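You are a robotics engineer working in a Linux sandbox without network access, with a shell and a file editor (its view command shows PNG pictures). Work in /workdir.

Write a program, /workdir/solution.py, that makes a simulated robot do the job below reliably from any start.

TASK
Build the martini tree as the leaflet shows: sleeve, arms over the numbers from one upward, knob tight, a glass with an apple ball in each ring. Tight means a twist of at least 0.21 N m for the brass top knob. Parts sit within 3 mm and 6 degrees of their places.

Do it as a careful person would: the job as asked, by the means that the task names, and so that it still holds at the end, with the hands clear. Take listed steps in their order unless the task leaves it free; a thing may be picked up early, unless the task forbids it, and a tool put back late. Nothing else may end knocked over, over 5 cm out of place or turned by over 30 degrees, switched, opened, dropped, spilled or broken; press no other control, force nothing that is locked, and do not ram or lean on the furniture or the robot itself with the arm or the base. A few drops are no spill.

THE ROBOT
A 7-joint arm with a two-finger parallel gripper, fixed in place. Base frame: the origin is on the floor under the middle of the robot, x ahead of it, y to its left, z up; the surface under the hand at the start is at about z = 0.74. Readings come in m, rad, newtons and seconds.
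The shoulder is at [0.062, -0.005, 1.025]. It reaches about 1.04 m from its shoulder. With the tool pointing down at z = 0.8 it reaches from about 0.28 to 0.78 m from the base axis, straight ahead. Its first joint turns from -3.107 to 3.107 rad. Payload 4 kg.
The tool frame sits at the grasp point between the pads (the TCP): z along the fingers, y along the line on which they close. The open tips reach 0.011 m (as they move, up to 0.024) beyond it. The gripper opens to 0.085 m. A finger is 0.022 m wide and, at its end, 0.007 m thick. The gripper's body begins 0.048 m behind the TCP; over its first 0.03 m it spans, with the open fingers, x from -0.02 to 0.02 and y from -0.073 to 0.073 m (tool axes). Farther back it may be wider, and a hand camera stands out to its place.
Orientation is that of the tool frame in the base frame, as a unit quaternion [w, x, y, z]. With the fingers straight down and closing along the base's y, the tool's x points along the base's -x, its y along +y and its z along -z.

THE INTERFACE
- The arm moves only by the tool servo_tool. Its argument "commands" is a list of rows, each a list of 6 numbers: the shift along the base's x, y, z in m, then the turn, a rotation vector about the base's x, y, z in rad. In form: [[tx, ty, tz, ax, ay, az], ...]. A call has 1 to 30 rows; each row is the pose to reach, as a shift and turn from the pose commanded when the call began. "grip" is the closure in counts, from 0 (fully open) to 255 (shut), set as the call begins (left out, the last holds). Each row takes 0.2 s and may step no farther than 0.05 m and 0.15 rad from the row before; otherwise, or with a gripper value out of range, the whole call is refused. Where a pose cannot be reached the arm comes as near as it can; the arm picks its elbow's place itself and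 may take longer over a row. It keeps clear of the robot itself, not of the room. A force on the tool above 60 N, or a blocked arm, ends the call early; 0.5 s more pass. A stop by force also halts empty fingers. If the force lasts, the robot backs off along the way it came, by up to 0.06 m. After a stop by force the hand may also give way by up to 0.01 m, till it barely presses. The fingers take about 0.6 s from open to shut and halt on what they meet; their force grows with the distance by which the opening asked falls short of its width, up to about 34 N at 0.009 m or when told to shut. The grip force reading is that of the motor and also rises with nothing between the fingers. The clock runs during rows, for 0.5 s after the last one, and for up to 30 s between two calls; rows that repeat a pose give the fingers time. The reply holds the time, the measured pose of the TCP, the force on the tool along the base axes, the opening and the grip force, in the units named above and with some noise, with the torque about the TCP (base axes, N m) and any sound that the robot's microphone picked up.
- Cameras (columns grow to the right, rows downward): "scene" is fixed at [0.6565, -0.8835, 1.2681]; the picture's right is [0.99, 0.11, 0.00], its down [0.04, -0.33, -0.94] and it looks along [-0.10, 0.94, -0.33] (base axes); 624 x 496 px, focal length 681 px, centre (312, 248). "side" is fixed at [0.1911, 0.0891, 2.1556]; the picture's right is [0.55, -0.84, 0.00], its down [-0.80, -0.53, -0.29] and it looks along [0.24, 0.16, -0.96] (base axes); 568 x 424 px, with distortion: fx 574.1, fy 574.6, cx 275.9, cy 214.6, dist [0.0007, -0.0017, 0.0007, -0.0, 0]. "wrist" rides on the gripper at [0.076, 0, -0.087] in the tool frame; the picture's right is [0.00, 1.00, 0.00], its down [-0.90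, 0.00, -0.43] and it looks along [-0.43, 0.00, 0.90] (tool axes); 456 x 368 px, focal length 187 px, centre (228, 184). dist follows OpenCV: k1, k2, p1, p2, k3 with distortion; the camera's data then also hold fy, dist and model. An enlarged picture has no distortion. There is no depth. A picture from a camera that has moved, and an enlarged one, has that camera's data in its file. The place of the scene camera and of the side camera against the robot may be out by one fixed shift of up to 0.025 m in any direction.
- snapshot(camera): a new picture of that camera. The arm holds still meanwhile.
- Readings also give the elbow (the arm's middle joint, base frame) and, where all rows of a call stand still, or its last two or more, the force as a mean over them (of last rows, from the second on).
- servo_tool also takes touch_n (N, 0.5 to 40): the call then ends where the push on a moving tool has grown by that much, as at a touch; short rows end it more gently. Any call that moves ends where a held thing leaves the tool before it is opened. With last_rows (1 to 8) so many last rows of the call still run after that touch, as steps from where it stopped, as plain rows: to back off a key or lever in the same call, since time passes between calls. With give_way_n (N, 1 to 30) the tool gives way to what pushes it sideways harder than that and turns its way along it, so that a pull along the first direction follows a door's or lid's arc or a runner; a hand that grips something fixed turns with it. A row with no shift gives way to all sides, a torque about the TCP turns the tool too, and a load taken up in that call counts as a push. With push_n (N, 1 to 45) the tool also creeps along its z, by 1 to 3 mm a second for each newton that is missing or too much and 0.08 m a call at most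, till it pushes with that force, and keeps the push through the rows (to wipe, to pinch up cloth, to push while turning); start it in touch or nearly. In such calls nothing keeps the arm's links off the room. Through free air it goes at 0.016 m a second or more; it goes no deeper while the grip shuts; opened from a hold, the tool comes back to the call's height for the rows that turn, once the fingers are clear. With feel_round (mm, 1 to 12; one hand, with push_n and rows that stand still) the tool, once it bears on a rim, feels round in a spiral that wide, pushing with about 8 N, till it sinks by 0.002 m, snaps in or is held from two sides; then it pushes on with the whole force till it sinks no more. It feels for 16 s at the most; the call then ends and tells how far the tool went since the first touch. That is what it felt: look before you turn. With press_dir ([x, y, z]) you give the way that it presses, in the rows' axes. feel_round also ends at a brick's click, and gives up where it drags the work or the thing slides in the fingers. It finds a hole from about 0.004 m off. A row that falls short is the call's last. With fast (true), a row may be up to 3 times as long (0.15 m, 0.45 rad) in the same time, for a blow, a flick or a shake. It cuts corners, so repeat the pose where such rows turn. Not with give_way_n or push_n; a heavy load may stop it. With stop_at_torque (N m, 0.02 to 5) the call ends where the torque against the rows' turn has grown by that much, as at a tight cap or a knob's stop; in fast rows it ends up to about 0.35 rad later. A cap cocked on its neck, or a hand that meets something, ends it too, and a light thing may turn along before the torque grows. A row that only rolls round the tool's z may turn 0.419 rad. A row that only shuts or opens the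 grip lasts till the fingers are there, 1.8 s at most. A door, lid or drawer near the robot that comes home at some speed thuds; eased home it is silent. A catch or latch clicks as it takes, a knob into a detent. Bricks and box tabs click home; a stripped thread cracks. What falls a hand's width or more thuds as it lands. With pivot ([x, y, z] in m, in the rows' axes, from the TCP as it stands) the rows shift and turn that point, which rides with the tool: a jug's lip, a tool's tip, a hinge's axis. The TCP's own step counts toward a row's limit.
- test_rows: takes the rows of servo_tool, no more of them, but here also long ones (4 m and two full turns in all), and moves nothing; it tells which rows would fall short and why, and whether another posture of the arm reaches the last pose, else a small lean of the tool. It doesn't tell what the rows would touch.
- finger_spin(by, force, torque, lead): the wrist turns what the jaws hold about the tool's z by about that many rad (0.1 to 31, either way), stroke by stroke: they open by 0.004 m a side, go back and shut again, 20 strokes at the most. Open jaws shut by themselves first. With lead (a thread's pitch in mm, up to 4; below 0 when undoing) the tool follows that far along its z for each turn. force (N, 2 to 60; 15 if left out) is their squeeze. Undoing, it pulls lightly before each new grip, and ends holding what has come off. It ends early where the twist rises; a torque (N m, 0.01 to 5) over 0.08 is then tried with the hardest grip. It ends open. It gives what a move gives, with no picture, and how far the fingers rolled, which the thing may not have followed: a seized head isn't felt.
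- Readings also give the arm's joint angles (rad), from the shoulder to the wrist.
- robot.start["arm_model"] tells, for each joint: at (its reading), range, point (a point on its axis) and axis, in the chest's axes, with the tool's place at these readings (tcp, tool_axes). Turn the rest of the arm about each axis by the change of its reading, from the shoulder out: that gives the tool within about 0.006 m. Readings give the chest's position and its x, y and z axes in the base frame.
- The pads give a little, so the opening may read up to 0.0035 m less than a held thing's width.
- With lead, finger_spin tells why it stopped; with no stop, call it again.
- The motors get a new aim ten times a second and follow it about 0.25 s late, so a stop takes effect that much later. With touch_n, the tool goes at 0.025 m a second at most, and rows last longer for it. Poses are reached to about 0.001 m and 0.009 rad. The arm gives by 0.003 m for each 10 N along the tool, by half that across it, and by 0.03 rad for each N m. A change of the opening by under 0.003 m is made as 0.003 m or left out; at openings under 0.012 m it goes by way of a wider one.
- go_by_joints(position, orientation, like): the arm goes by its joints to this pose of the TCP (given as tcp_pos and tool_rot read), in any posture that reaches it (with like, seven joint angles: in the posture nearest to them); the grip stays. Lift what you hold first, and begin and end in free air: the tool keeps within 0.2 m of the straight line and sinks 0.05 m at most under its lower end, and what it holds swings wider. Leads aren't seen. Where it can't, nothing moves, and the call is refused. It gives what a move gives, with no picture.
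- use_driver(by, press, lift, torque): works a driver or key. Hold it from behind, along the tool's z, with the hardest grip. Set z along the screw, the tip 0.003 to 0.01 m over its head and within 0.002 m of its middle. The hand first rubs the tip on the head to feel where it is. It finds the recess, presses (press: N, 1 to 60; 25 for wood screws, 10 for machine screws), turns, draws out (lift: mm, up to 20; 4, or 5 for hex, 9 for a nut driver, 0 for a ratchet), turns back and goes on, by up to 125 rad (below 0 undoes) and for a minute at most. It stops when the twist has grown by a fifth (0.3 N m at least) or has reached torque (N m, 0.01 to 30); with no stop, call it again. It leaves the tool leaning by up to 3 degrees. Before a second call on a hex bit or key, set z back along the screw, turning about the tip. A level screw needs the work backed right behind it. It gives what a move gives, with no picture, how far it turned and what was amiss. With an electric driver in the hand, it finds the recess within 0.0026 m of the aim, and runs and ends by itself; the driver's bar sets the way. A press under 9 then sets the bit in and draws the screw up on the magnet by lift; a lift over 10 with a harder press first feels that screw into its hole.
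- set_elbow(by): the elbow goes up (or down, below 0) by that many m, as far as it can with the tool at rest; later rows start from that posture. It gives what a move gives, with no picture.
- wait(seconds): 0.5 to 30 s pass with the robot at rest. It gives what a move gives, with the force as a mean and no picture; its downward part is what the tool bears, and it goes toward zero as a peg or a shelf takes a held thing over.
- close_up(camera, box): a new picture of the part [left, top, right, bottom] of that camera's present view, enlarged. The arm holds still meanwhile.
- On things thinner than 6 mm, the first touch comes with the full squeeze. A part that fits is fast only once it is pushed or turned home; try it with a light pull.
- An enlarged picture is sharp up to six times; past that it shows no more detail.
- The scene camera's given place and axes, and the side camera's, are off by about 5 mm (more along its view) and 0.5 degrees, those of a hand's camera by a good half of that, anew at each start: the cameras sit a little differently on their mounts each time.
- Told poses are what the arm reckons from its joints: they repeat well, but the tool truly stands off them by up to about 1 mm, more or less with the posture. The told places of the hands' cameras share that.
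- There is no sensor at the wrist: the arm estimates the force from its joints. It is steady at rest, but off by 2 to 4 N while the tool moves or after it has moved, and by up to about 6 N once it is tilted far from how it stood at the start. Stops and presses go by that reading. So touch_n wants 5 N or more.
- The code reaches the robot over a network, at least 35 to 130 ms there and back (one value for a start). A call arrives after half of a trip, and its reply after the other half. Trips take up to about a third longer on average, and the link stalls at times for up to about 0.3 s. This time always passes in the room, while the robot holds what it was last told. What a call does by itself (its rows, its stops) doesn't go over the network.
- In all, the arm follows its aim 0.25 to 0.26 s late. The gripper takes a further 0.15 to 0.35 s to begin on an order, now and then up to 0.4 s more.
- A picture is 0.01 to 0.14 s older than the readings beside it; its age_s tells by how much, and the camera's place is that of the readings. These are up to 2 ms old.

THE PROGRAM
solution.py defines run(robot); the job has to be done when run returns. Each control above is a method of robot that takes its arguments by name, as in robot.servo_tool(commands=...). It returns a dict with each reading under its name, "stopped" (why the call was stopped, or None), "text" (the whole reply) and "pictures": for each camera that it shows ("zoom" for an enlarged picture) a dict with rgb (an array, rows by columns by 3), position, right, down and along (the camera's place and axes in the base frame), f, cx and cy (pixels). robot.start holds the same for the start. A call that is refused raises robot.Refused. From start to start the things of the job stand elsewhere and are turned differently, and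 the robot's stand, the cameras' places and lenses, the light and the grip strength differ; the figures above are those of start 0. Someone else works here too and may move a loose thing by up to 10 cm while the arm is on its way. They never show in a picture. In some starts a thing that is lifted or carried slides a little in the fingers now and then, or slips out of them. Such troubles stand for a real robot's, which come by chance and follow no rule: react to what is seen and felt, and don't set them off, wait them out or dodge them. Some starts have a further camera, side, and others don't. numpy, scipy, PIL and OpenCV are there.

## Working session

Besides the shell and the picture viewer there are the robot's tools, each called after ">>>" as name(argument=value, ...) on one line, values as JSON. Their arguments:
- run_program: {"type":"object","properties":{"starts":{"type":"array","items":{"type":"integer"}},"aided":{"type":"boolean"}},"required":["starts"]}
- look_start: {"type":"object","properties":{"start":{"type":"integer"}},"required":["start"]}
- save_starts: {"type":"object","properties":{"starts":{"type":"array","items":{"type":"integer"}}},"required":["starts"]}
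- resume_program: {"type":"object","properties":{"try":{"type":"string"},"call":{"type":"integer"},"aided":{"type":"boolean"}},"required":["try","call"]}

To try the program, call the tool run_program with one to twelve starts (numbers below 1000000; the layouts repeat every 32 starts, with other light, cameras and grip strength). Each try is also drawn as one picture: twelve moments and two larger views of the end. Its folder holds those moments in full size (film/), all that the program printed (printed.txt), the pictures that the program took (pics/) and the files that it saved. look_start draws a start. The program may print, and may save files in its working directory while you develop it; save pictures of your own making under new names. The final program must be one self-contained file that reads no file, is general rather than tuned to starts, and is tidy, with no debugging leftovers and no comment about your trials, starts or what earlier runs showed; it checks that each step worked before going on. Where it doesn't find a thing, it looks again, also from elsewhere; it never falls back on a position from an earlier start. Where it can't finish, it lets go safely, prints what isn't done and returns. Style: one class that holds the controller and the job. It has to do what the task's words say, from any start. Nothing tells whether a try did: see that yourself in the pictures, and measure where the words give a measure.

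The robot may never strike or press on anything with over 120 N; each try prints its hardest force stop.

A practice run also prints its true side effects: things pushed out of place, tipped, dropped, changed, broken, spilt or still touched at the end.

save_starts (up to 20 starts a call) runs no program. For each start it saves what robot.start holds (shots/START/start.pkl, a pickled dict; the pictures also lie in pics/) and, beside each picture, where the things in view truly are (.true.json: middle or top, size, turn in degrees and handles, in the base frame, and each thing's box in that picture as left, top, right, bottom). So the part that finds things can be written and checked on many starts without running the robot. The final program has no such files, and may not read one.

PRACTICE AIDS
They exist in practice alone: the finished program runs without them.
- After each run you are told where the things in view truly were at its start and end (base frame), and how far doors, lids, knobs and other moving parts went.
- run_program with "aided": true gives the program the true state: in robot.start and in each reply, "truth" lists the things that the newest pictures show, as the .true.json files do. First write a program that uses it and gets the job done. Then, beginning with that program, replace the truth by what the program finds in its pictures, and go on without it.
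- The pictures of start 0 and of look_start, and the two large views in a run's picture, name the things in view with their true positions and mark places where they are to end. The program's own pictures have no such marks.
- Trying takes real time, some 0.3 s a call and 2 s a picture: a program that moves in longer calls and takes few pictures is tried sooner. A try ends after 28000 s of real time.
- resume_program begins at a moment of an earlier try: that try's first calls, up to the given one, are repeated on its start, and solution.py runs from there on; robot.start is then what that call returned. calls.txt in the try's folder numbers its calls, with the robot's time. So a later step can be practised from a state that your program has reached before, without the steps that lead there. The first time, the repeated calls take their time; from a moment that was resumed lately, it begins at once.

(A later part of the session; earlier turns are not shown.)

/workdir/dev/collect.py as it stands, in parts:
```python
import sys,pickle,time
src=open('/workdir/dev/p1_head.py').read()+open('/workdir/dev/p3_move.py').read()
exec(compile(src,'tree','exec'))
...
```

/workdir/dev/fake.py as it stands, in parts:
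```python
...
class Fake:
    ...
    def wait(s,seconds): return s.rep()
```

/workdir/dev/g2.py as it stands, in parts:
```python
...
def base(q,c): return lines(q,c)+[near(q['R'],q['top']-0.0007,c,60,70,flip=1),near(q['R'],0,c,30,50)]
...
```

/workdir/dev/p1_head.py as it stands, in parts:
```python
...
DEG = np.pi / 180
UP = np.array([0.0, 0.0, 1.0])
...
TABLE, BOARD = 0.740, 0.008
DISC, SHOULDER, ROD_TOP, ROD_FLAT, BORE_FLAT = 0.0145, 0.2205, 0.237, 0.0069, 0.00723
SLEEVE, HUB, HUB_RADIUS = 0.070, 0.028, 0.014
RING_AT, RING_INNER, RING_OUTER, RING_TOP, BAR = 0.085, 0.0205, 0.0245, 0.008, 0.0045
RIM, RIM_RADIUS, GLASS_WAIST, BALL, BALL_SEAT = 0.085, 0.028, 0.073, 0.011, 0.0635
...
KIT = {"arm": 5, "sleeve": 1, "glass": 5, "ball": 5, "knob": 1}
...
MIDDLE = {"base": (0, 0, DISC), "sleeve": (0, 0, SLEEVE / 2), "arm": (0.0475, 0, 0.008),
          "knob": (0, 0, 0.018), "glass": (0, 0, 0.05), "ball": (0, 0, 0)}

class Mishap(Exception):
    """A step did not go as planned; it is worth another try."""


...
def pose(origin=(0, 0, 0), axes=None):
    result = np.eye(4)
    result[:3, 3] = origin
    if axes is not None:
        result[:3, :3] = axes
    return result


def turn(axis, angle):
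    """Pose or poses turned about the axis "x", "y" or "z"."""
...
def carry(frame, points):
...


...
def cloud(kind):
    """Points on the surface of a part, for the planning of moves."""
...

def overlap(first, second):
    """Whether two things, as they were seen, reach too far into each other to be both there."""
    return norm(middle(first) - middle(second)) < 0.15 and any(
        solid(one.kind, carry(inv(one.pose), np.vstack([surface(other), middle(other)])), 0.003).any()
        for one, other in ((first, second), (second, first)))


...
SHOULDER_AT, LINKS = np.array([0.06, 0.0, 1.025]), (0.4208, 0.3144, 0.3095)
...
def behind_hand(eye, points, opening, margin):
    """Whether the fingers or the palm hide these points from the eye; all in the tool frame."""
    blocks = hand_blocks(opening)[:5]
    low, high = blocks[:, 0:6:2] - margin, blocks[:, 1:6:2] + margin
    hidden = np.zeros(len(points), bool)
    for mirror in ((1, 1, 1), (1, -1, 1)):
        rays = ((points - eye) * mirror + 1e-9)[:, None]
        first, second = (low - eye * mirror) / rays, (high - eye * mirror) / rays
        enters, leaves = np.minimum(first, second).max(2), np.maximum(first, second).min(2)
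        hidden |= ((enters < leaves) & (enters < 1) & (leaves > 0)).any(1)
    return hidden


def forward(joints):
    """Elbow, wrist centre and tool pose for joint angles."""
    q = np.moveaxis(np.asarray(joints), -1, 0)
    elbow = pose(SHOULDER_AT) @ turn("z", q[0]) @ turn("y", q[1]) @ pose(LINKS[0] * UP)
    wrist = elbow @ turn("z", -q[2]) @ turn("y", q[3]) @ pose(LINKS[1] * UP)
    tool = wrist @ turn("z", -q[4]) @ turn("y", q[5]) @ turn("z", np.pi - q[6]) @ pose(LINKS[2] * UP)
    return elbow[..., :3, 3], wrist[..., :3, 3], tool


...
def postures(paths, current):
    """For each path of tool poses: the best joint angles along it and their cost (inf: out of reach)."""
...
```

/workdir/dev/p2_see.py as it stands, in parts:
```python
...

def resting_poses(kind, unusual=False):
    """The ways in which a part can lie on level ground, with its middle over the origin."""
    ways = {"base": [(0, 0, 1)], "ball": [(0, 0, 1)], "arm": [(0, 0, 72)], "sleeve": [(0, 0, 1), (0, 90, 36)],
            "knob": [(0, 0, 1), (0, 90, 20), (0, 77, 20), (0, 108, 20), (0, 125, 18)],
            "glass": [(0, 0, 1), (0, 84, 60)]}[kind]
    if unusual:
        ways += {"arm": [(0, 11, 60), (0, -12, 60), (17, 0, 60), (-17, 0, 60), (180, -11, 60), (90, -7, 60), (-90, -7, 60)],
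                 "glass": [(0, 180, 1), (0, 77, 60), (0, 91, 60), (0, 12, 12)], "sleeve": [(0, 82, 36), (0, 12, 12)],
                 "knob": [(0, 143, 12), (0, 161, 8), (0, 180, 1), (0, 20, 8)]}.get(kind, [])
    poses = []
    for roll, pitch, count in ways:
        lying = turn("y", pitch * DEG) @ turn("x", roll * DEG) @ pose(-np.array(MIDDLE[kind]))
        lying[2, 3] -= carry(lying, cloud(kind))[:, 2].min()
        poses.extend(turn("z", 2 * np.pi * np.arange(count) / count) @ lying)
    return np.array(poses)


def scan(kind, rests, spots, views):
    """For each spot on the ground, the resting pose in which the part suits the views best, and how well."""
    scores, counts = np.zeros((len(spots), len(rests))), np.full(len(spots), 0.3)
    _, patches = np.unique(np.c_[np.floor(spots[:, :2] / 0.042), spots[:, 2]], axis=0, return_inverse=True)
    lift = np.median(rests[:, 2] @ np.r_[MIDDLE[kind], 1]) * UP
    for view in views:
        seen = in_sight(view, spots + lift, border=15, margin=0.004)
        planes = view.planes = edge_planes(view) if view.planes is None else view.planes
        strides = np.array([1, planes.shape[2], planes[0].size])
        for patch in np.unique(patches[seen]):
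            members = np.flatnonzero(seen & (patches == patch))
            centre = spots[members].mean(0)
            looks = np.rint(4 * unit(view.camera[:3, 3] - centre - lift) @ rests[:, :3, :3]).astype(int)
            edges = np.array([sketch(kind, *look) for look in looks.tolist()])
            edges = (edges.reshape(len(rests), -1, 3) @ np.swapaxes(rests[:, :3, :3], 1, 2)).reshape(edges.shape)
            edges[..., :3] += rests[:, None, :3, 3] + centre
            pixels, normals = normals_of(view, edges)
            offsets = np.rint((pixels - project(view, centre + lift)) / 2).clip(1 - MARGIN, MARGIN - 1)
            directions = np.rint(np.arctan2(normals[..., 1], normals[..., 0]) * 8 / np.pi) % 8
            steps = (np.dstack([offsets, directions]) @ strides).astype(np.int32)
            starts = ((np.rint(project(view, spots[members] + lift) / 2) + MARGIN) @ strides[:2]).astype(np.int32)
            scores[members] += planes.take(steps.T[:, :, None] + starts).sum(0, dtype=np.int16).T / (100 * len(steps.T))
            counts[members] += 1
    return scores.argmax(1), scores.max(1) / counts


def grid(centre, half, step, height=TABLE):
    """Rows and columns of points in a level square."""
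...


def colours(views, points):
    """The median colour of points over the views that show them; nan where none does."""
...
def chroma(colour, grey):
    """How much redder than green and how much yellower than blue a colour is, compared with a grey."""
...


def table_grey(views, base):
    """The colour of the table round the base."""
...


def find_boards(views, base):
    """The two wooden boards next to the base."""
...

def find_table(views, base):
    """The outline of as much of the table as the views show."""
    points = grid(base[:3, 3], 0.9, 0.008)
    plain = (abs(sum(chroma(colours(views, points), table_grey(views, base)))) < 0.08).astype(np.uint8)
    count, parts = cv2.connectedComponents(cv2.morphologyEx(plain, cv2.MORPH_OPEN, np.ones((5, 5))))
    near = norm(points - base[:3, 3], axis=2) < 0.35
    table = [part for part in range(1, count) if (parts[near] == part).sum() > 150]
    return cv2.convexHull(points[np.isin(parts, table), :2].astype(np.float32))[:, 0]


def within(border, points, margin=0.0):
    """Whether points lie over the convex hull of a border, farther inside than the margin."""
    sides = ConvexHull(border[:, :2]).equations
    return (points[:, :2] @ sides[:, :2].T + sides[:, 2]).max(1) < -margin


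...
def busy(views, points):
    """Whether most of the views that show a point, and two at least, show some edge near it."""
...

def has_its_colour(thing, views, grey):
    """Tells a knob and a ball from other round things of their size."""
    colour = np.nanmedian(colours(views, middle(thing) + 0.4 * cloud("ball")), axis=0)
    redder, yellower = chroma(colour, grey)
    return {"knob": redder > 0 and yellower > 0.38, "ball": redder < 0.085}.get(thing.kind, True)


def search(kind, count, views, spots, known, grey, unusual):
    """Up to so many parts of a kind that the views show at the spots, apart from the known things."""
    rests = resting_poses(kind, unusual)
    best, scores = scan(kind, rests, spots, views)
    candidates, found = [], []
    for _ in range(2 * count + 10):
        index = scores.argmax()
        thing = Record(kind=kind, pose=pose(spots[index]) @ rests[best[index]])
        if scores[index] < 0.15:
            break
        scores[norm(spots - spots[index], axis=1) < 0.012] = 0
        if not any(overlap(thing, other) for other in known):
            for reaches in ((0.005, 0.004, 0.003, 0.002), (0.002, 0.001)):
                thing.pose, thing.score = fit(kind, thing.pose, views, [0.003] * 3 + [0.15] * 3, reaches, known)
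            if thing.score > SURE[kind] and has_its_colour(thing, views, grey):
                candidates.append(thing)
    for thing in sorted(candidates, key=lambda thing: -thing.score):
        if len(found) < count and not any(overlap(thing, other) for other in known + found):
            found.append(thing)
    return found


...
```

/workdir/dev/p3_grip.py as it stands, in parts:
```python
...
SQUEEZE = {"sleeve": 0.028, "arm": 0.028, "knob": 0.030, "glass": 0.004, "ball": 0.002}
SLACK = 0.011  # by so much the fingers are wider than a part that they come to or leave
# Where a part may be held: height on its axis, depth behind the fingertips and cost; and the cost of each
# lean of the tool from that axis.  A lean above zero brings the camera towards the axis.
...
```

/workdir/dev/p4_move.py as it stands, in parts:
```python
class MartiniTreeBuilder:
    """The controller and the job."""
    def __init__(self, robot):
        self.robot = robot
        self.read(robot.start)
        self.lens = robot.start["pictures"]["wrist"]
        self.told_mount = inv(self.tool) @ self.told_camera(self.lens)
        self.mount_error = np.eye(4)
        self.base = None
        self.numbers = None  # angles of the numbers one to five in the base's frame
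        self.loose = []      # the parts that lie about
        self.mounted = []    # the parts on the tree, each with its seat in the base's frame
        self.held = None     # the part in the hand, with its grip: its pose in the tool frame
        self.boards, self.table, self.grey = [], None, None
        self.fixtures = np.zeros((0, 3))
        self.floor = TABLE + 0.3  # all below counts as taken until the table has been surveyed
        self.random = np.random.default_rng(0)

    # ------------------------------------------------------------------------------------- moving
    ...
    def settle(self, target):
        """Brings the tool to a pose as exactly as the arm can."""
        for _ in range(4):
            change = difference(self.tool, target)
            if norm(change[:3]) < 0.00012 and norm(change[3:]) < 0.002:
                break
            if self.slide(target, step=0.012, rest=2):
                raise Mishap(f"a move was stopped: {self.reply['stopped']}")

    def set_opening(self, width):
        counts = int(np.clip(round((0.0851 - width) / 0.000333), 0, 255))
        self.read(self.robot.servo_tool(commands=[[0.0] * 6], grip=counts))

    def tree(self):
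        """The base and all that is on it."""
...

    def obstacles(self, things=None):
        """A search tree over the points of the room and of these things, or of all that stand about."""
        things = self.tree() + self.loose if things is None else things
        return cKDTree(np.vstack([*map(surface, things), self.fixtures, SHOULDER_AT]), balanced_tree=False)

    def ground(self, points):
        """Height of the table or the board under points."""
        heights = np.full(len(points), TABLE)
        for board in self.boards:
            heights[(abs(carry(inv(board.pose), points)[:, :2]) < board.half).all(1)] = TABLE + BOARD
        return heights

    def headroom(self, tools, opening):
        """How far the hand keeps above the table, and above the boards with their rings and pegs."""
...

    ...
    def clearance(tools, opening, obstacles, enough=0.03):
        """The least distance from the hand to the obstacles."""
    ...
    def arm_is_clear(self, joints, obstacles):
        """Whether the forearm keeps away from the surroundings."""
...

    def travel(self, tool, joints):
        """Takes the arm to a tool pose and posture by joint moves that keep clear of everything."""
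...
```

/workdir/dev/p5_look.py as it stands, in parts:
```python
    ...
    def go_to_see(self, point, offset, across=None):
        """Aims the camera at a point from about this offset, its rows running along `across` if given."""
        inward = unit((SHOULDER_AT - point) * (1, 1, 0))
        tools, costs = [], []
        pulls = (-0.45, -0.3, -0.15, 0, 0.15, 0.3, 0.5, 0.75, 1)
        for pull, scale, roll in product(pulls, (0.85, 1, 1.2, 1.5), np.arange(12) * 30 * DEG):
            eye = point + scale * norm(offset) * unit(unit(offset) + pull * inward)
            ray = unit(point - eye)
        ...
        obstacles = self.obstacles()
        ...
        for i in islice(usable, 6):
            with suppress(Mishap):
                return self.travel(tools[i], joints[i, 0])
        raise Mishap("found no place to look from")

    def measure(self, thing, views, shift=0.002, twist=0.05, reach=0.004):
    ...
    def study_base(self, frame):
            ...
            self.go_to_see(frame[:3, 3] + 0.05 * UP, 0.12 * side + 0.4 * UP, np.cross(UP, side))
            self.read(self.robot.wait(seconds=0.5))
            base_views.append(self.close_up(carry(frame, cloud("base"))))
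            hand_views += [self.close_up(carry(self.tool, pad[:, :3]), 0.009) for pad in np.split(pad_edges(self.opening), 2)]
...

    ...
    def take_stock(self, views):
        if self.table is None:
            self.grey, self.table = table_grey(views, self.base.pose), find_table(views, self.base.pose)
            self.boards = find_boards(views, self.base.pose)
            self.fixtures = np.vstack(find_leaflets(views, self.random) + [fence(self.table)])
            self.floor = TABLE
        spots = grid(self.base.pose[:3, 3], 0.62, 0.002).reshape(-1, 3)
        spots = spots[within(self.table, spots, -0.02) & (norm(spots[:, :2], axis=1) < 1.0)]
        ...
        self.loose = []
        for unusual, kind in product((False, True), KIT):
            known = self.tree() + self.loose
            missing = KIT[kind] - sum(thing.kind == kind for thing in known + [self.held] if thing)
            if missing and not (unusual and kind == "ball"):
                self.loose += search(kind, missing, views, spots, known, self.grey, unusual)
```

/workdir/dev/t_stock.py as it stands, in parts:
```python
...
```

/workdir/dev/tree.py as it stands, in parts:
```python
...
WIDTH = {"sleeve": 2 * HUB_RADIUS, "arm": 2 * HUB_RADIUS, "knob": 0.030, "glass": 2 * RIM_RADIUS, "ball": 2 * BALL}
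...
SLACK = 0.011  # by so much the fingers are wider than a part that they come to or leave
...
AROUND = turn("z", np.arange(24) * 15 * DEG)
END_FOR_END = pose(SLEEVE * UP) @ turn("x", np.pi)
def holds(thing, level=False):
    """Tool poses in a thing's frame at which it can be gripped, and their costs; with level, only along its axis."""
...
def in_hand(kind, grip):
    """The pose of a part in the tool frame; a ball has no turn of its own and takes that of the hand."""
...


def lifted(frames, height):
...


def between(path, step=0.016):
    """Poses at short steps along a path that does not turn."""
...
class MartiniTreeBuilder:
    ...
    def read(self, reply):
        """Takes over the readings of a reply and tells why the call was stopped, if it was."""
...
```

View /workdir/dev/t.png

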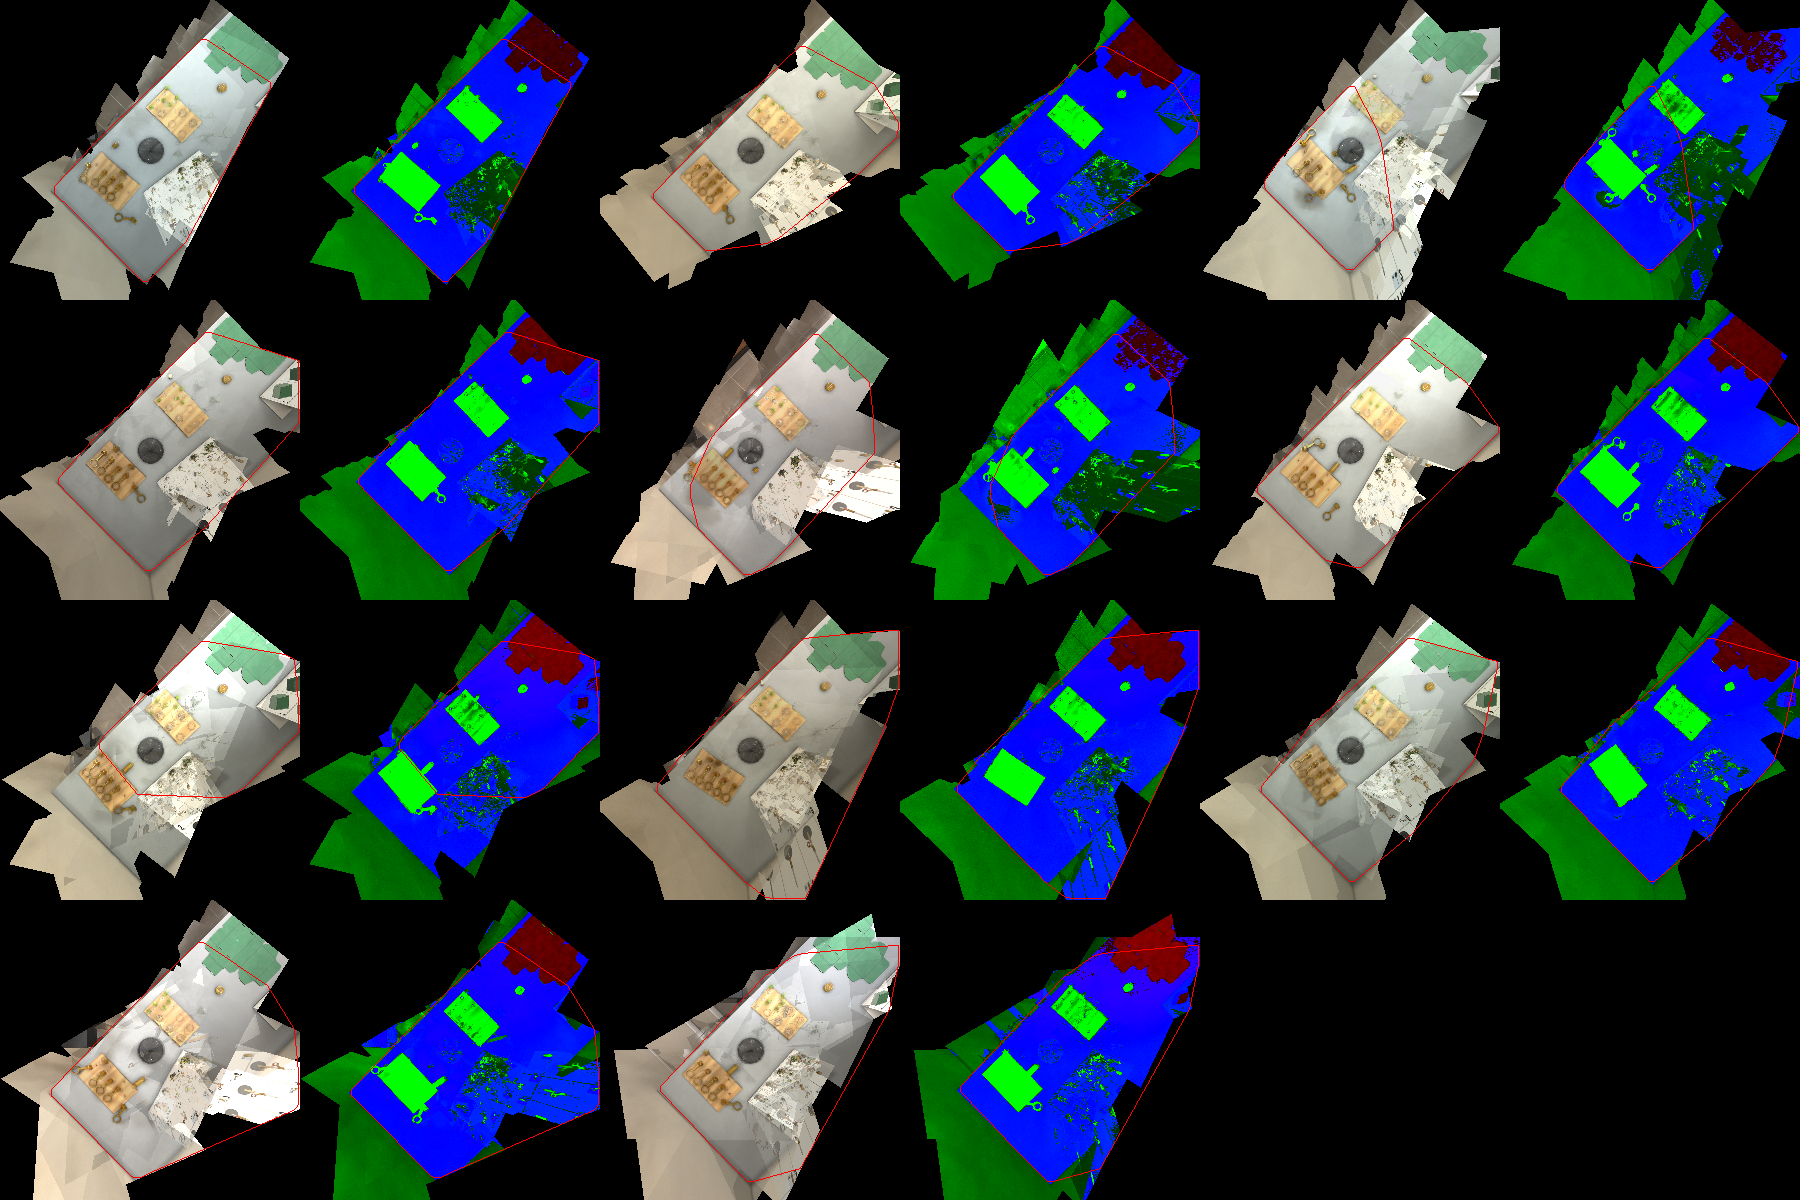

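```bash
cd /workdir/dev; python - <<'E'
s=open('p2_see.py').read()
old=s[s.index("def find_table("):s.index("def within(")]
s=s.replace(old,'''def find_table(views, base, boards):
    """The outline of as much of the table as the views show."""
    points = grid(base[:3, 3], 0.9, 0.008)
    plain = abs(sum(chroma(colours(views, points), table_grey(views, base)))) < 0.08
    plain |= norm(points - base[:3, 3], axis=2) < 0.12
    for board in boards:
        plain |= (abs(carry(inv(board.pose), points)[..., :2]) < board.half + 0.03).all(2)
    _, parts = cv2.connectedComponents(cv2.morphologyEx(plain.astype(np.uint8), cv2.MORPH_OPEN, np.ones((5, 5))))
    return cv2.convexHull(points[parts == parts[len(parts) // 2, len(parts) // 2], :2].astype(np.float32))[:, 0]


''')
s=s.replace("np.floor(spots[:, :2] / 0.042), spots[:, 2]], axis=0, return_inverse=True)","np.floor(spots[:, :2] / size), spots[:, 2]], axis=0, return_inverse=True)")
s=s.replace("    _, patches = np.unique(","    size = 0.042 if kind in (\"glass\", \"sleeve\") else 0.07  # within a patch all spots share one perspective\n    _, patches = np.unique(")
open('p2_see.py','w').write(s)
s=open('p5_look.py').read()
s=s.replace('''            self.grey, self.table = table_grey(views, self.base.pose), find_table(views, self.base.pose)
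            self.boards = find_boards(views, self.base.pose)
''','''            self.grey, self.boards = table_grey(views, self.base.pose), find_boards(views, self.base.pose)
            self.table = find_table(views, self.base.pose, self.boards)
''').replace("0.62, 0.002)","0.62, 0.0027)")
open('p5_look.py','w').write(s)
s=open('p1_head.py').read()
old=s[s.index("    hidden = np.zeros(len(points), bool)"):s.index("def forward(")]
s=s.replace(old,'''    hidden, rays = np.zeros(len(points), bool), points - eye
    near = rays[:, 0] * (0.03 - eye[2]) < rays[:, 2] * (0.015 + margin - eye[0])
    for mirror in ((1, 1, 1), (1, -1, 1)):
        first, second = ((side - eye * mirror) / (rays[near, None] * mirror + 1e-9) for side in (low, high))
        enters, leaves = np.minimum(first, second).max(2), np.maximum(first, second).min(2)
        hidden[near] |= ((enters < leaves) & (enters < 1) & (leaves > 0)).any(1)
    return hidden


''')
open('p1_head.py','w').write(s)
E
export OMP_NUM_THREADS=1; python t_stock.py 3 20 12 9 25 & sleep 1; python t_stock.py 27 17 5 0 14 24 > /tmp/o2; wait; cat /tmp/o2
```

```text
3 17 31 11403 a0.93[2] a0.93[2] a0.90[1] a0.89[1] a0.88[2] s0.80[2] g0.79[2] g0.76[1] g0.74[1] g0.63[2] g0.56[2]<86 b0.87[1] b0.84 b0.82[0] b0.77[1] b0.64[1] k0.60<92
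20 17 36 4988 a0.93[2] a0.93[2] a0.91[2] a0.86[3] a0.82[2] s0.90[2] g0.77[3] g0.76[2] g0.73[2] g0.69[2] g0.60[2]<82 b0.78[2] b0.76[2] b0.75 b0.73[2] b0.57[2] k0.86
12 17 34 8760 a0.91[2]<11 a0.91[2] a0.91[2] a0.89[2] a0.86[2] s0.85[2]<90 g0.77[2] g0.72[3] g0.71[2]<83 g0.70[2] g0.65[2] b0.79[2] b0.78[2] b0.77 b0.76[2] b0.76[2] k0.83<145
9 17 25 8354 a0.93[2] a0.92[2] a0.91[2] a0.84[2] a0.82[2]<5 s0.90[2] g0.76[2] g0.76[1] g0.75[1] g0.73[1]<83 g0.72[0]<84 b0.85[1] b0.84 b0.81[1] b0.72[1] b0.69[2] k0.81
25 16 33 8357 a0.90[1]<20 a0.80[1] a0.80[2] a0.78[1] a0.78[3] s0.68[2]<90 g0.65[3] g0.62[2] g0.62[3] g0.59[2] g0.57[2]<85 b0.72 b0.69[2] b0.66[2] b0.65[3] b0.57[3]
27 17 29 8412 a0.90[1] a0.90[2] a0.89[1] a0.88[2] a0.87[2] s0.77[1]<90 g0.78[3] g0.76[3] g0.70[3] g0.69[4] g0.68[3]<83 b0.82[3] b0.81[3] b0.79[2] b0.77[4] b0.68 k0.71<93
17 17 29 8470 a0.92[3] a0.91[3] a0.90[4] a0.89[4] a0.65[4] s0.65[4]<91 g0.72[1] g0.70[2]<84 g0.68[2] g0.67[2] g0.62[3] b0.85 b0.78[1] b0.77[1] b0.71[3] b0.70[2] k0.76
5 17 28 9059 a0.89[2] a0.86[3] a0.85[2] a0.84[3] a0.81[2] s0.82[2] g0.69[2] g0.68[3] g0.66[3] g0.66[2] g0.55[3] b0.75[2] b0.71[3] b0.69[3] b0.60 b0.55[4] k0.72
0 17 27 8412 a0.91[3] a0.90[3] a0.87[3] a0.87[3] a0.86[4] s0.89[3] g0.75[2] g0.75[2] g0.74[2] g0.74[3] g0.68[3] b0.81[2] b0.80[2] b0.79[2] b0.75[2] b0.74 k0.86
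14 17 29 8740 a0.91[2] a0.90[1] a0.89[1] a0.89[2] a0.86[1]<8 s0.75[1]<90 g0.69[1] g0.67[1] g0.66[2] g0.66[1]<83 g0.57[2] b0.81 b0.76[1] b0.76[2] b0.73[2] b0.70[3] k0.83
24 17 29 8682 a0.93[1] a0.92[1] a0.92[0] a0.91[1] a0.88[1] s0.85[1]<90 g0.78[2] g0.76[2] g0.74[2] g0.70[1]<83 g0.61[2] b0.80[1] b0.76 b0.75[2] b0.73[1] b0.70[3] k0.79
```

```bash
cd /workdir/dev; cat > p6_plan.py <<'E'

    # ----------------------------------------------------------------------------------- planning

    def part_on_tree(self, kind, number):
        return next(thing for thing in self.mounted if thing.kind == kind and thing.number == number)

    def goal(self, kind, number):
        """The seats, all equally good, that a part may take in the base's frame, and how far it is lowered into them."""
        if kind == "sleeve":
            seats = [pose(DISC * UP) @ turn("z", angle) @ end for angle in self.numbers for end in (np.eye(4), END_FOR_END)]
            rise = ROD_TOP - DISC + 0.02
        elif kind == "arm":
            seats = [pose((DISC + SLEEVE + number * HUB) * UP) @ turn("z", self.numbers[number])]
            rise = ROD_TOP - seats[0][2, 3] + 0.02
        elif kind == "knob":
            seats, rise = pose(ROD_TOP * UP) @ AROUND, 0.03
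        elif kind == "glass":
            ring = carry(self.part_on_tree("arm", number).seat, (RING_AT, 0, RING_TOP))
            seats, rise = pose(ring - GLASS_WAIST * UP) @ AROUND, GLASS_WAIST + 0.025
        else:
            mouth = carry(self.part_on_tree("glass", number).seat, RIM * UP)
            seats = [pose(mouth + abs(lean) * 0.0002 * UP) @ around @ turn("y", lean * DEG)
                     for lean in (0, 15, 30, -15, -30) for around in AROUND]
            rise = 0.04
        return Record(seats=np.array(seats), rise=rise, lean=0.1 if kind == "knob" else 1.25, then=None, on_tree=True)

    def parking(self, kind, then):
        """Seats on the bare table where a part can be set down for a new grip; they lead on to a goal, if given."""
        reach = norm((cloud(kind) - MIDDLE[kind]), axis=1).max() + 0.015
        spots = self.bare[self.bare[:, 3] > reach, :3]
        room = self.obstacles().query(spots + 0.02 * UP, distance_upper_bound=0.2)[0].clip(0, reach + 0.08)
        merit = room - 0.4 * abs(norm(spots[:, :2], axis=1) - 0.52) + self.random.normal(0, 0.003, len(spots))
        merit[room < reach] = -np.inf
        rests = resting_poses(kind)
        rests = {"arm": rests[::4], "knob": rests[[0, *range(1, 21, 2)]]}.get(kind, np.r_[rests[:1], rests[1::5]])
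        if kind == "sleeve":
            rests = np.r_[rests, rests @ END_FOR_END]
        seats = []
        for _ in range(3):
            if np.isfinite(merit.max(initial=-np.inf)):
                spot = spots[merit.argmax()]
                merit[norm(spots - spot, axis=1) < 0.12] = -np.inf
                seats.extend(inv(self.base.pose) @ pose(spot) @ rests)
        seats = np.reshape(seats, (-1, 1, 4, 4)) @ (AROUND[:1] if kind == "arm" else AROUND)
        return Record(seats=seats.reshape(-1, 4, 4), rise=0.06, lean=1.25, then=then, on_tree=False, verdicts={})

    def leads_on(self, kind, seat, goal):
        """Whether a part that is parked in this seat can be taken from there to where it belongs."""
        key = tuple(seat[:3, 0 if kind == "arm" else 2].round(2)), tuple(carry(seat, MIDDLE[kind]).round(2))
        if key not in goal.verdicts:
            parked = Record(kind=kind, pose=self.base.pose @ seat)
            goal.verdicts[key] = self.plan_pick(parked, goal.then, enough=1) is not None
        return goal.verdicts[key]

    def tightness(self, kind, path, joints, near, far):
        """The cost of a path for how close the hand comes to the things far, that it has no business with."""
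        tools, opening = between(path), WIDTH[kind] + SLACK
        if self.headroom(tools, WIDTH[kind]) < 0.0025 or not self.arm_is_clear(joints, far):
            return np.inf
        tools = tools[np.argsort(tools[:, 2, 3])]
        room = self.clearance(tools, opening, far, 0.02)
        if room < 0.003 or self.clearance(tools, opening, near, 0.004) < 0.0025:
            return np.inf
        return 4 * (1 - room / 0.02) ** 2

    def plan_placing(self, thing, grip, goal, joints, limit=np.inf):
        """The cheapest way to take a part, held in this grip, to one of a goal's seats and to let go; or None."""
        tools = self.base.pose @ goal.seats @ inv(grip)
        usable = (abs(tools[:, 2, 1]) < 0.25) & (tools[:, 2, 2] < -np.cos(goal.lean))
        seats, tools = goal.seats[usable], tools[usable]
        if not len(tools):
            return None
        paths = np.stack([lifted(tools, goal.rise), lifted(tools, goal.rise / 2), tools, tools @ pose(-0.07 * UP)], 1)
        joints, costs = postures(paths, joints)
        costs += 3 * (1 - abs(seats[:, 2, 2])) ** 0.5 + 5 * abs(tools[:, 2, 1])
        others = [other for other in self.loose if other is not thing]
        near = self.obstacles(self.tree(), room=False)
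        far = self.obstacles(others if goal.on_tree else others + self.tree())
        best = None
        for i in np.argsort(costs):
            if costs[i] >= limit:
                break
            load = lifted(self.base.pose @ seats[i], np.array([0, 0.02, 0.05])[:, None])[:, :3]
            load = (np.c_[cloud(thing.kind), np.ones(len(cloud(thing.kind)))] @ np.swapaxes(load, 1, 2)).reshape(-1, 3)
            if far.query(load, distance_upper_bound=0.004)[0].min() < 0.002:
                continue
            cost = costs[i] + self.tightness(thing.kind, paths[i], joints[i], near, far)
            if cost < limit and (goal.then is None or self.leads_on(thing.kind, seats[i], goal)):
                best, limit = Record(cost=cost, seat=seats[i], path=paths[i], joints=joints[i], goal=goal), cost - 0.3
        return best

    def plan_pick(self, thing, goal, limit=np.inf, enough=5):
        """The cheapest grip on a part with which it can be taken to a goal; or None."""
        tools, costs = holds(thing, level=goal.lean < 0.2)
        if not len(tools):
            return None
        paths = np.stack([lifted(thing.pose @ tools, height) for height in (0.08, 0.04, 0)], 1)
        joints, effort = postures(paths, self.joints)
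        costs += effort
        near = self.obstacles([thing], room=False)
        far = self.obstacles([other for other in self.tree() + self.loose if other is not thing])
        best = None
        for i in np.argsort(costs):
            if costs[i] + 0.6 >= limit or not enough:
                break
            cost = costs[i] + self.tightness(thing.kind, paths[i], joints[i], near, far)
            if cost + 0.6 < limit:
                placing = self.plan_placing(thing, in_hand(thing.kind, inv(tools[i])), goal, joints[i, 0], limit - cost)
                if placing:
                    best = Record(cost=cost + placing.cost, thing=thing, path=paths[i], joints=joints[i], placing=placing)
                    limit, enough = best.cost, enough - 1
        return best

    def goals(self, kind, number):
        """Where a part is to go; failing that, where it can be set down to be gripped anew."""
        goal = self.goal(kind, number)
        yield goal
        yield self.parking(kind, goal)
        yield self.parking(kind, None)

    def choose(self, kind, number):
        """The best plan to pick up one of the loose parts of a kind."""
        for goal in self.goals(kind, number):
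            best = None
            for thing in self.loose:
                if thing.kind == kind:
                    best = self.plan_pick(thing, goal, best.cost if best else np.inf) or best
            if best:
                return best
        raise Mishap(f"found no {kind} that can be gripped")
E
python - <<'E'
s=open('/workdir/dev/p4_move.py').read()
old=s[s.index("    def obstacles(self"):s.index("    def ground(self")]
s=s.replace(old,'''    def obstacles(self, things=None, room=True):
        """A search tree over the points of these things, or of all that stand about, and of the room."""
        things = self.tree() + self.loose if things is None else things
        return search_tree(b"".join(thing.pose.tobytes() for thing in things), tuple(thing.kind for thing in things),
                           self.fixtures.tobytes() if room else b"")

''')
s=s.replace("self.boards, self.table, self.grey = [], None, None","self.boards, self.table, self.grey, self.bare = [], None, None, None")
open('/workdir/dev/p4_move.py','w').write(s)
s=open('/workdir/dev/p1_head.py').read()
s=s.replace('''def overlap(first''','''@lru_cache(maxsize=8)
def search_tree(poses, kinds, fixtures):
    """A search tree over the surfaces of parts and further points; poses and points come as bytes."""
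    parts = [carry(frame, cloud(kind)) for frame, kind in zip(np.frombuffer(poses).reshape(-1, 4, 4), kinds)]
    return cKDTree(np.vstack(parts + [np.frombuffer(fixtures).reshape(-1, 3), SHOULDER_AT]), balanced_tree=False)


def overlap(first''')
s=s.replace('''    result = np.eye(4)
    result[:3, 3] = origin
    if axes is not None:
        result[:3, :3] = axes
    return result
''','''    result = np.zeros(np.shape(origin)[:-1] + (4, 4)) + np.eye(4)
    result[..., :3, 3] = origin
    if axes is not None:
        result[..., :3, :3] = axes
    return result
''')
open('/workdir/dev/p1_head.py','w').write(s)
s=open('/workdir/dev/p5_look.py').read()
s=s.replace('''            self.floor = TABLE
''','''            self.floor = TABLE
            self.bare = bare_table(views, self.base.pose, self.table, self.grey)
''')
s=s.replace('''            with suppress(Mishap):
                return self.travel(tools[i], joints[i, 0])
''','''            with suppress(Mishap):
                self.travel(tools[i], joints[i, 0])
                return
''').replace("            self.read(self.robot.wait(seconds=0.5))\n","")
open('/workdir/dev/p5_look.py','w').write(s)
s=open('/workdir/dev/p4_move.py').read()
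s=s.replace('''                        raise Mishap(f"a move was stopped: {self.reply['stopped']}")
                return
''','''                        raise Mishap(f"a move was stopped: {self.reply['stopped']}")
                self.read(self.robot.wait(seconds=0.5))
                return
''')
open('/workdir/dev/p4_move.py','w').write(s)
s=open('/workdir/dev/p2_see.py').read()
s=s.replace('''def has_its_colour(''','''def bare_table(views, base, table, grey):
    """Points on the table, each with its distance from the nearest place that is not bare."""
    points = grid(base[:3, 3], 0.7, 0.01)
    flat = points.reshape(-1, 3)
    bare = (abs(chroma(colours(views, points), grey)[0]) < 0.05).ravel() & ~busy(views, flat) & within(table, flat)
    room = 0.01 * cv2.distanceTransform(bare.reshape(points.shape[:2]).astype(np.uint8), cv2.DIST_L2, 5) + 0.01
    return np.c_[flat, room.ravel()][bare]


def has_its_colour(''')
open('/workdir/dev/p2_see.py','w').write(s)
E
cat > t_plan.py <<'E'
exec(open('/workdir/dev/lib.py').read()); exec(open('/workdir/dev/fake.py').read())
import pickle
def desc(p):
    g=inv(p.path[-1])@p.thing.pose; l=np.degrees(np.arctan2(g[0,2],-g[2,2]))
    return f'{p.thing.kind[0]}{p.cost:.1f}({l:.0f})'
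for s in [int(a) for a in sys.argv[1:]]:
    b=MartiniTreeBuilder(Fake(s)); vars(b).update(pickle.load(open(f'stock{s}.pkl','rb'))); b.robot.q=b.joints
    row=[]; t0=time.time()
    for kind,n in [('sleeve',0)]+[('arm',i) for i in range(5)]+[('knob',0)]+[('glass',i) for i in range(5)]+[('ball',i) for i in range(5)]:
        try:
            for k in range(4):
                t1=time.time(); p=b.choose(kind,n); t=p.thing; row.append(desc(p)+('' if p.placing.goal.on_tree else 'P')+(f'[{time.time()-t1:.0f}s]' if time.time()-t1>6 else ''))
                b.set_opening(WIDTH[kind]+SLACK); b.travel(p.path[0],p.joints[0])
                b.loose=[x for x in b.loose if x is not t]; t.grip=in_hand(kind,inv(p.path[-1])@t.pose); b.held=t; b.set_opening(WIDTH[kind])
                q=p.placing; b.travel(q.path[0],q.joints[0]); b.held=None; b.robot.q=q.joints[-1]; b.set_opening(WIDTH[kind]+SLACK)
                t.pose=b.base.pose@q.seat
                if q.goal.on_tree:
                    t.seat=q.seat if kind not in('knob','ball') else lifted(q.seat,-0.0125 if kind=='knob' else -0.0215); t.number=n; b.mounted.append(t); break
                b.loose.append(t)
        except Mishap as e: row.append(f'!!{e}'); 
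        except StopIteration: row.append('!')
    print(s,round(time.time()-t0),round(b.robot.t),' '.join(row),flush=True)
E
export OMP_NUM_THREADS=1; (python t_stock.py 3 20 12 9 25 >/dev/null; python t_plan.py 3 20 12) & sleep 1; python t_stock.py 27 17 5 0 14 24 >/dev/null;  python t_plan.py 27 17 > /tmp/o2; wait; cat /tmp/o2
```

```text
Traceback (most recent call last):
  File "/workdir/dev/t_plan.py", line 12, in <module>
    t1=time.time(); p=b.choose(kind,n); t=p.thing; row.append(desc(p)+('' if p.placing.goal.on_tree else 'P')+(f'[{time.time()-t1:.0f}s]' if time.time()-t1>6 else ''))
                      ~~~~~~~~^^^^^^^^
  File "/workdir/dev/tree.py", line 1268, in choose
    for goal in self.goals(kind, number):
                ~~~~~~~~~~^^^^^^^^^^^^^^
  File "/workdir/dev/tree.py", line 1263, in goals
    yield self.parking(kind, goal)
          ~~~~~~~~~~~~^^^^^^^^^^^^
  File "/workdir/dev/tree.py", line 1180, in parking
    rests = {"arm": rests[::4], "knob": rests[[0, *range(1, 21, 2)]]}.get(kind, np.r_[rests[:1], rests[1::5]])
                                        ~~~~~^^^^^^^^^^^^^^^^^^^^^^^
IndexError: index 1 is out of bounds for axis 0 with size 1
Traceback (most recent call last):
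  File "/workdir/dev/t_plan.py", line 12, in <module>
    t1=time.time(); p=b.choose(kind,n); t=p.thing; row.append(desc(p)+('' if p.placing.goal.on_tree else 'P')+(f'[{time.time()-t1:.0f}s]' if time.time()-t1>6 else ''))
                      ~~~~~~~~^^^^^^^^
  File "/workdir/dev/tree.py", line 1268, in choose
    for goal in self.goals(kind, number):
                ~~~~~~~~~~^^^^^^^^^^^^^^
  File "/workdir/dev/tree.py", line 1263, in goals
    yield self.parking(kind, goal)
          ~~~~~~~~~~~~^^^^^^^^^^^^
  File "/workdir/dev/tree.py", line 1180, in parking
    rests = {"arm": rests[::4], "knob": rests[[0, *range(1, 21, 2)]]}.get(kind, np.r_[rests[:1], rests[1::5]])
                                        ~~~~~^^^^^^^^^^^^^^^^^^^^^^^
IndexError: index 1 is out of bounds for axis 0 with size 1
```

```bash
cd /workdir/dev; python - <<'E'
s=open('p2_see.py').read()
old=s[s.index("def resting_poses("):s.index("    poses = []\n")]
s=s.replace(old,'''def resting_poses(kind, ways):
    """The poses of a part that lies on level ground in one of these ways, with its middle over the origin."""
''')
s=s.replace("    for roll, pitch, count in ways:","    for roll, pitch, count in ways[kind]:")
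s=s.replace("known, grey, unusual):","known, grey, ways):").replace("rests = resting_poses(kind, unusual)","rests = resting_poses(kind, ways)")
open('p2_see.py','w').write(s)
s=open('p1_head.py').read()
s=s.replace('''

class Mishap''','''# Ways to lie on level ground: roll and pitch in degrees, and the number of headings.
USUAL = {"arm": [(0, 0, 72)], "sleeve": [(0, 0, 1), (0, 90, 36)], "glass": [(0, 0, 1), (0, 84, 60)], "ball": [(0, 0, 1)],
         "knob": [(0, 0, 1), (0, 90, 20), (0, 77, 20), (0, 110, 20), (0, 138, 16)]}
UNUSUAL = {"arm": [(0, 11, 60), (0, -12, 60), (17, 0, 60), (-17, 0, 60), (180, -11, 60), (90, -7, 60), (-90, -7, 60)],
           "sleeve": [(0, 82, 36), (0, 12, 12)], "glass": [(0, 180, 1), (0, 77, 60), (0, 91, 60), (0, 12, 12)],
           "knob": [(0, 124, 18), (0, 160, 10), (0, 180, 1), (0, 20, 8)]}
PARKED = {"arm": [(0, 0, 18)], "sleeve": [(0, 0, 1), (0, 180, 1), (0, 90, 12)], "glass": [(0, 0, 1), (0, 84, 12)],
          "ball": [(0, 0, 1)], "knob": [(0, 0, 1), (0, 90, 12)]}


class Mishap''')
open('p1_head.py','w').write(s)
s=open('p5_look.py').read()
s=s.replace("for unusual, kind in product((False, True), KIT):","for ways, kind in product((USUAL, UNUSUAL), KIT):").replace('''if missing and not (unusual and kind == "ball"):''','if missing and kind in ways:').replace("self.grey, unusual)","self.grey, ways)")
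open('p5_look.py','w').write(s)
s=open('p6_plan.py').read()
old=s[s.index("        rests = resting_poses(kind)"):s.index("        seats = []\n")]
s=s.replace(old,"").replace("@ pose(spot) @ rests)","@ pose(spot) @ resting_poses(kind, PARKED))").replace("WIDTH[kind] + SLACK","WIDTH[kind] + SLACK[kind]")
s=s.replace("pose(mouth + abs(lean) * 0.0002 * UP)","pose(mouth + (0.004 + abs(lean) * 0.00015) * UP)")
open('p6_plan.py','w').write(s)
s=open('p3_grip.py').read()
s=s.replace('''SLACK = 0.011  # by so much the fingers are wider than a part that they come to or leave
''','''SLACK = {"sleeve": 0.011, "arm": 0.011, "knob": 0.011, "glass": 0.012, "ball": 0.008}  # to come to a part or leave it
''')
open('p3_grip.py','w').write(s)
s=open('t_plan.py').read().replace("+SLACK)","+SLACK[kind])"); open('t_plan.py','w').write(s)
E
export OMP_NUM_THREADS=1; python t_plan.py 3 20 12 9 25 & sleep 1; python t_plan.py 27 17 5 0 14 24 > /tmp/o2; wait; cat /tmp/o2
```

```text
Traceback (most recent call last):
  File "/workdir/dev/tree.py", line 1258, in goals
    goal = self.goal(kind, number)
  File "/workdir/dev/tree.py", line 1167, in goal
    mouth = carry(self.part_on_tree("glass", number).seat, RIM * UP)
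                  ~~~~~~~~~~~~~~~~~^^^^^^^^^^^^^^^^^
  File "/workdir/dev/tree.py", line 1151, in part_on_tree
    return next(thing for thing in self.mounted if thing.kind == kind and thing.number == number)
StopIteration

The above exception was the direct cause of the following exception:

Traceback (most recent call last):
  File "/workdir/dev/t_plan.py", line 12, in <module>
    t1=time.time(); p=b.choose(kind,n); t=p.thing; row.append(desc(p)+('' if p.placing.goal.on_tree else 'P')+(f'[{time.time()-t1:.0f}s]' if time.time()-t1>6 else ''))
                      ~~~~~~~~^^^^^^^^
  File "/workdir/dev/tree.py", line 1265, in choose
    for goal in self.goals(kind, number):
                ~~~~~~~~~~^^^^^^^^^^^^^^
RuntimeError: generator raised StopIteration
Traceback (most recent call last):
  File "/workdir/dev/tree.py", line 1258, in goals
    goal = self.goal(kind, number)
  File "/workdir/dev/tree.py", line 1167, in goal
    mouth = carry(self.part_on_tree("glass", number).seat, RIM * UP)
                  ~~~~~~~~~~~~~~~~~^^^^^^^^^^^^^^^^^
  File "/workdir/dev/tree.py", line 1151, in part_on_tree
    return next(thing for thing in self.mounted if thing.kind == kind and thing.number == number)
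StopIteration

The above exception was the direct cause of the following exception:

Traceback (most recent call last):
  File "/workdir/dev/t_plan.py", line 12, in <module>
    t1=time.time(); p=b.choose(kind,n); t=p.thing; row.append(desc(p)+('' if p.placing.goal.on_tree else 'P')+(f'[{time.time()-t1:.0f}s]' if time.time()-t1>6 else ''))
                      ~~~~~~~~^^^^^^^^
  File "/workdir/dev/tree.py", line 1265, in choose
    for goal in self.goals(kind, number):
                ~~~~~~~~~~^^^^^^^^^^^^^^
RuntimeError: generator raised StopIteration
```

```bash
cd /workdir/dev; sed -i "s/except StopIteration: row.append('!')/except RuntimeError: row.append('!')/" t_plan.py; export OMP_NUM_THREADS=1; timeout 550 python t_plan.py 3 20 12 9 25 & sleep 1; timeout 550 python t_plan.py 27 17 5 0 14 24 > /tmp/o2; wait; cat /tmp/o2
```

```text
3 9 208 s1.0(50) a0.7(46) a0.7(36) a1.1(36) a0.7(22) a0.5(36) k1.7(45)P k0.6(-0) g0.3(-0) g0.5(15) g0.1(-0) g1.1(30) !!found no glass that can be gripped b0.3(-0) b0.3(-0) b0.2(-0) b0.4(-0) !
20 7 88 s0.3(50) a0.6(46) a1.2(36) a1.4(36) !!found no free route a0.6(36) !!found no free route a1.0(22) !!found no free route k0.8(-0) !!found no free route g0.2(-0) g0.2(-0) ! ! ! b0.5(-0) b0.3(-0) ! ! !
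12 6 88 s1.0(60) a0.4(46) a0.6(36) a0.4(36) !!found no free route a0.6(36) !!found no free route a0.2(36) !!found no free route !!found no knob that can be gripped g0.3(-0) g0.6(-0) ! ! ! b0.3(-0) b0.2(-0) ! ! !
9 10 103 s1.3(50) a0.8(46) a0.6(36) a1.3(36) !!found no free route a0.8(22) !!found no free route a1.0(22) !!found no free route k0.6(-0) !!found no free route g0.2(-0) g0.1(-0) ! ! ! b0.3(-0) b0.4(-0) ! ! !
25 7 174 s1.5(-130) a0.9(46) a0.7(36) a0.8(36) a0.2(36) a1.2(36) !!found no knob that can be gripped g0.3(-0) g0.7(30) g0.4(15) g0.3(15) !!found no glass that can be gripped b0.3(-0) b0.1(-0) b0.2(-0) b0.2(-0) !
27 8 193 s0.8(50) a0.3(46) a0.5(36) a0.6(36) a0.6(36) a0.5(36) k1.2(45)P k0.6(-0) g0.3(-0) g0.4(15) g0.2(-0) g0.3(15) !!found no glass that can be gripped b0.2(-0) b0.2(-0) b0.2(-0) b0.1(-0) !
17 10 90 s1.5(50) a0.8(46) a0.7(36) a1.4(36) !!found no free route a0.4(36) !!found no free route a0.6(36) !!found no free route k2.3(-0) !!found no free route g0.2(-0) g0.2(-0) ! ! ! b0.2(-0) b0.5(-0) ! ! !
5 10 88 s0.6(50) a0.7(46) a1.1(36) a1.4(36) !!found no free route a0.8(36) !!found no free route a1.2(22) !!found no free route k0.9(-0) !!found no free route g0.5(-0) g0.2(-0) ! ! ! b0.2(-0) b0.4(-0) ! ! !
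0 12 208 s0.3(50) a1.1(46) a0.9(36) a1.4(36) a0.5(22) a0.7(36) k0.8(-0) g0.5(-0) g0.5(-0) g0.3(15) g0.3(15) g0.7(30) b0.3(-0) b0.1(-0) b0.7(-0) b0.3(-0) b0.3(-0)
14 11 198 s0.8(50) a1.6(46) a0.7(36) a1.0(36) a0.8(36) a1.6(22) k1.1(-0) g0.4(-0) g0.2(-0) g0.2(-0) g0.7(30) !!found no glass that can be gripped b0.2(-0) b0.4(-0) b0.5(-0) b0.3(-0) !
24 7 106 s5.5(70) a1.0(46) a0.5(36) a1.7(36) !!found no free route a1.4(22) !!found no free route a1.3(36) !!found no free route k1.1(-0) !!found no free route g0.2(-0) g0.2(-0) ! ! ! b0.5(-0) b0.4(-0) ! ! !
```

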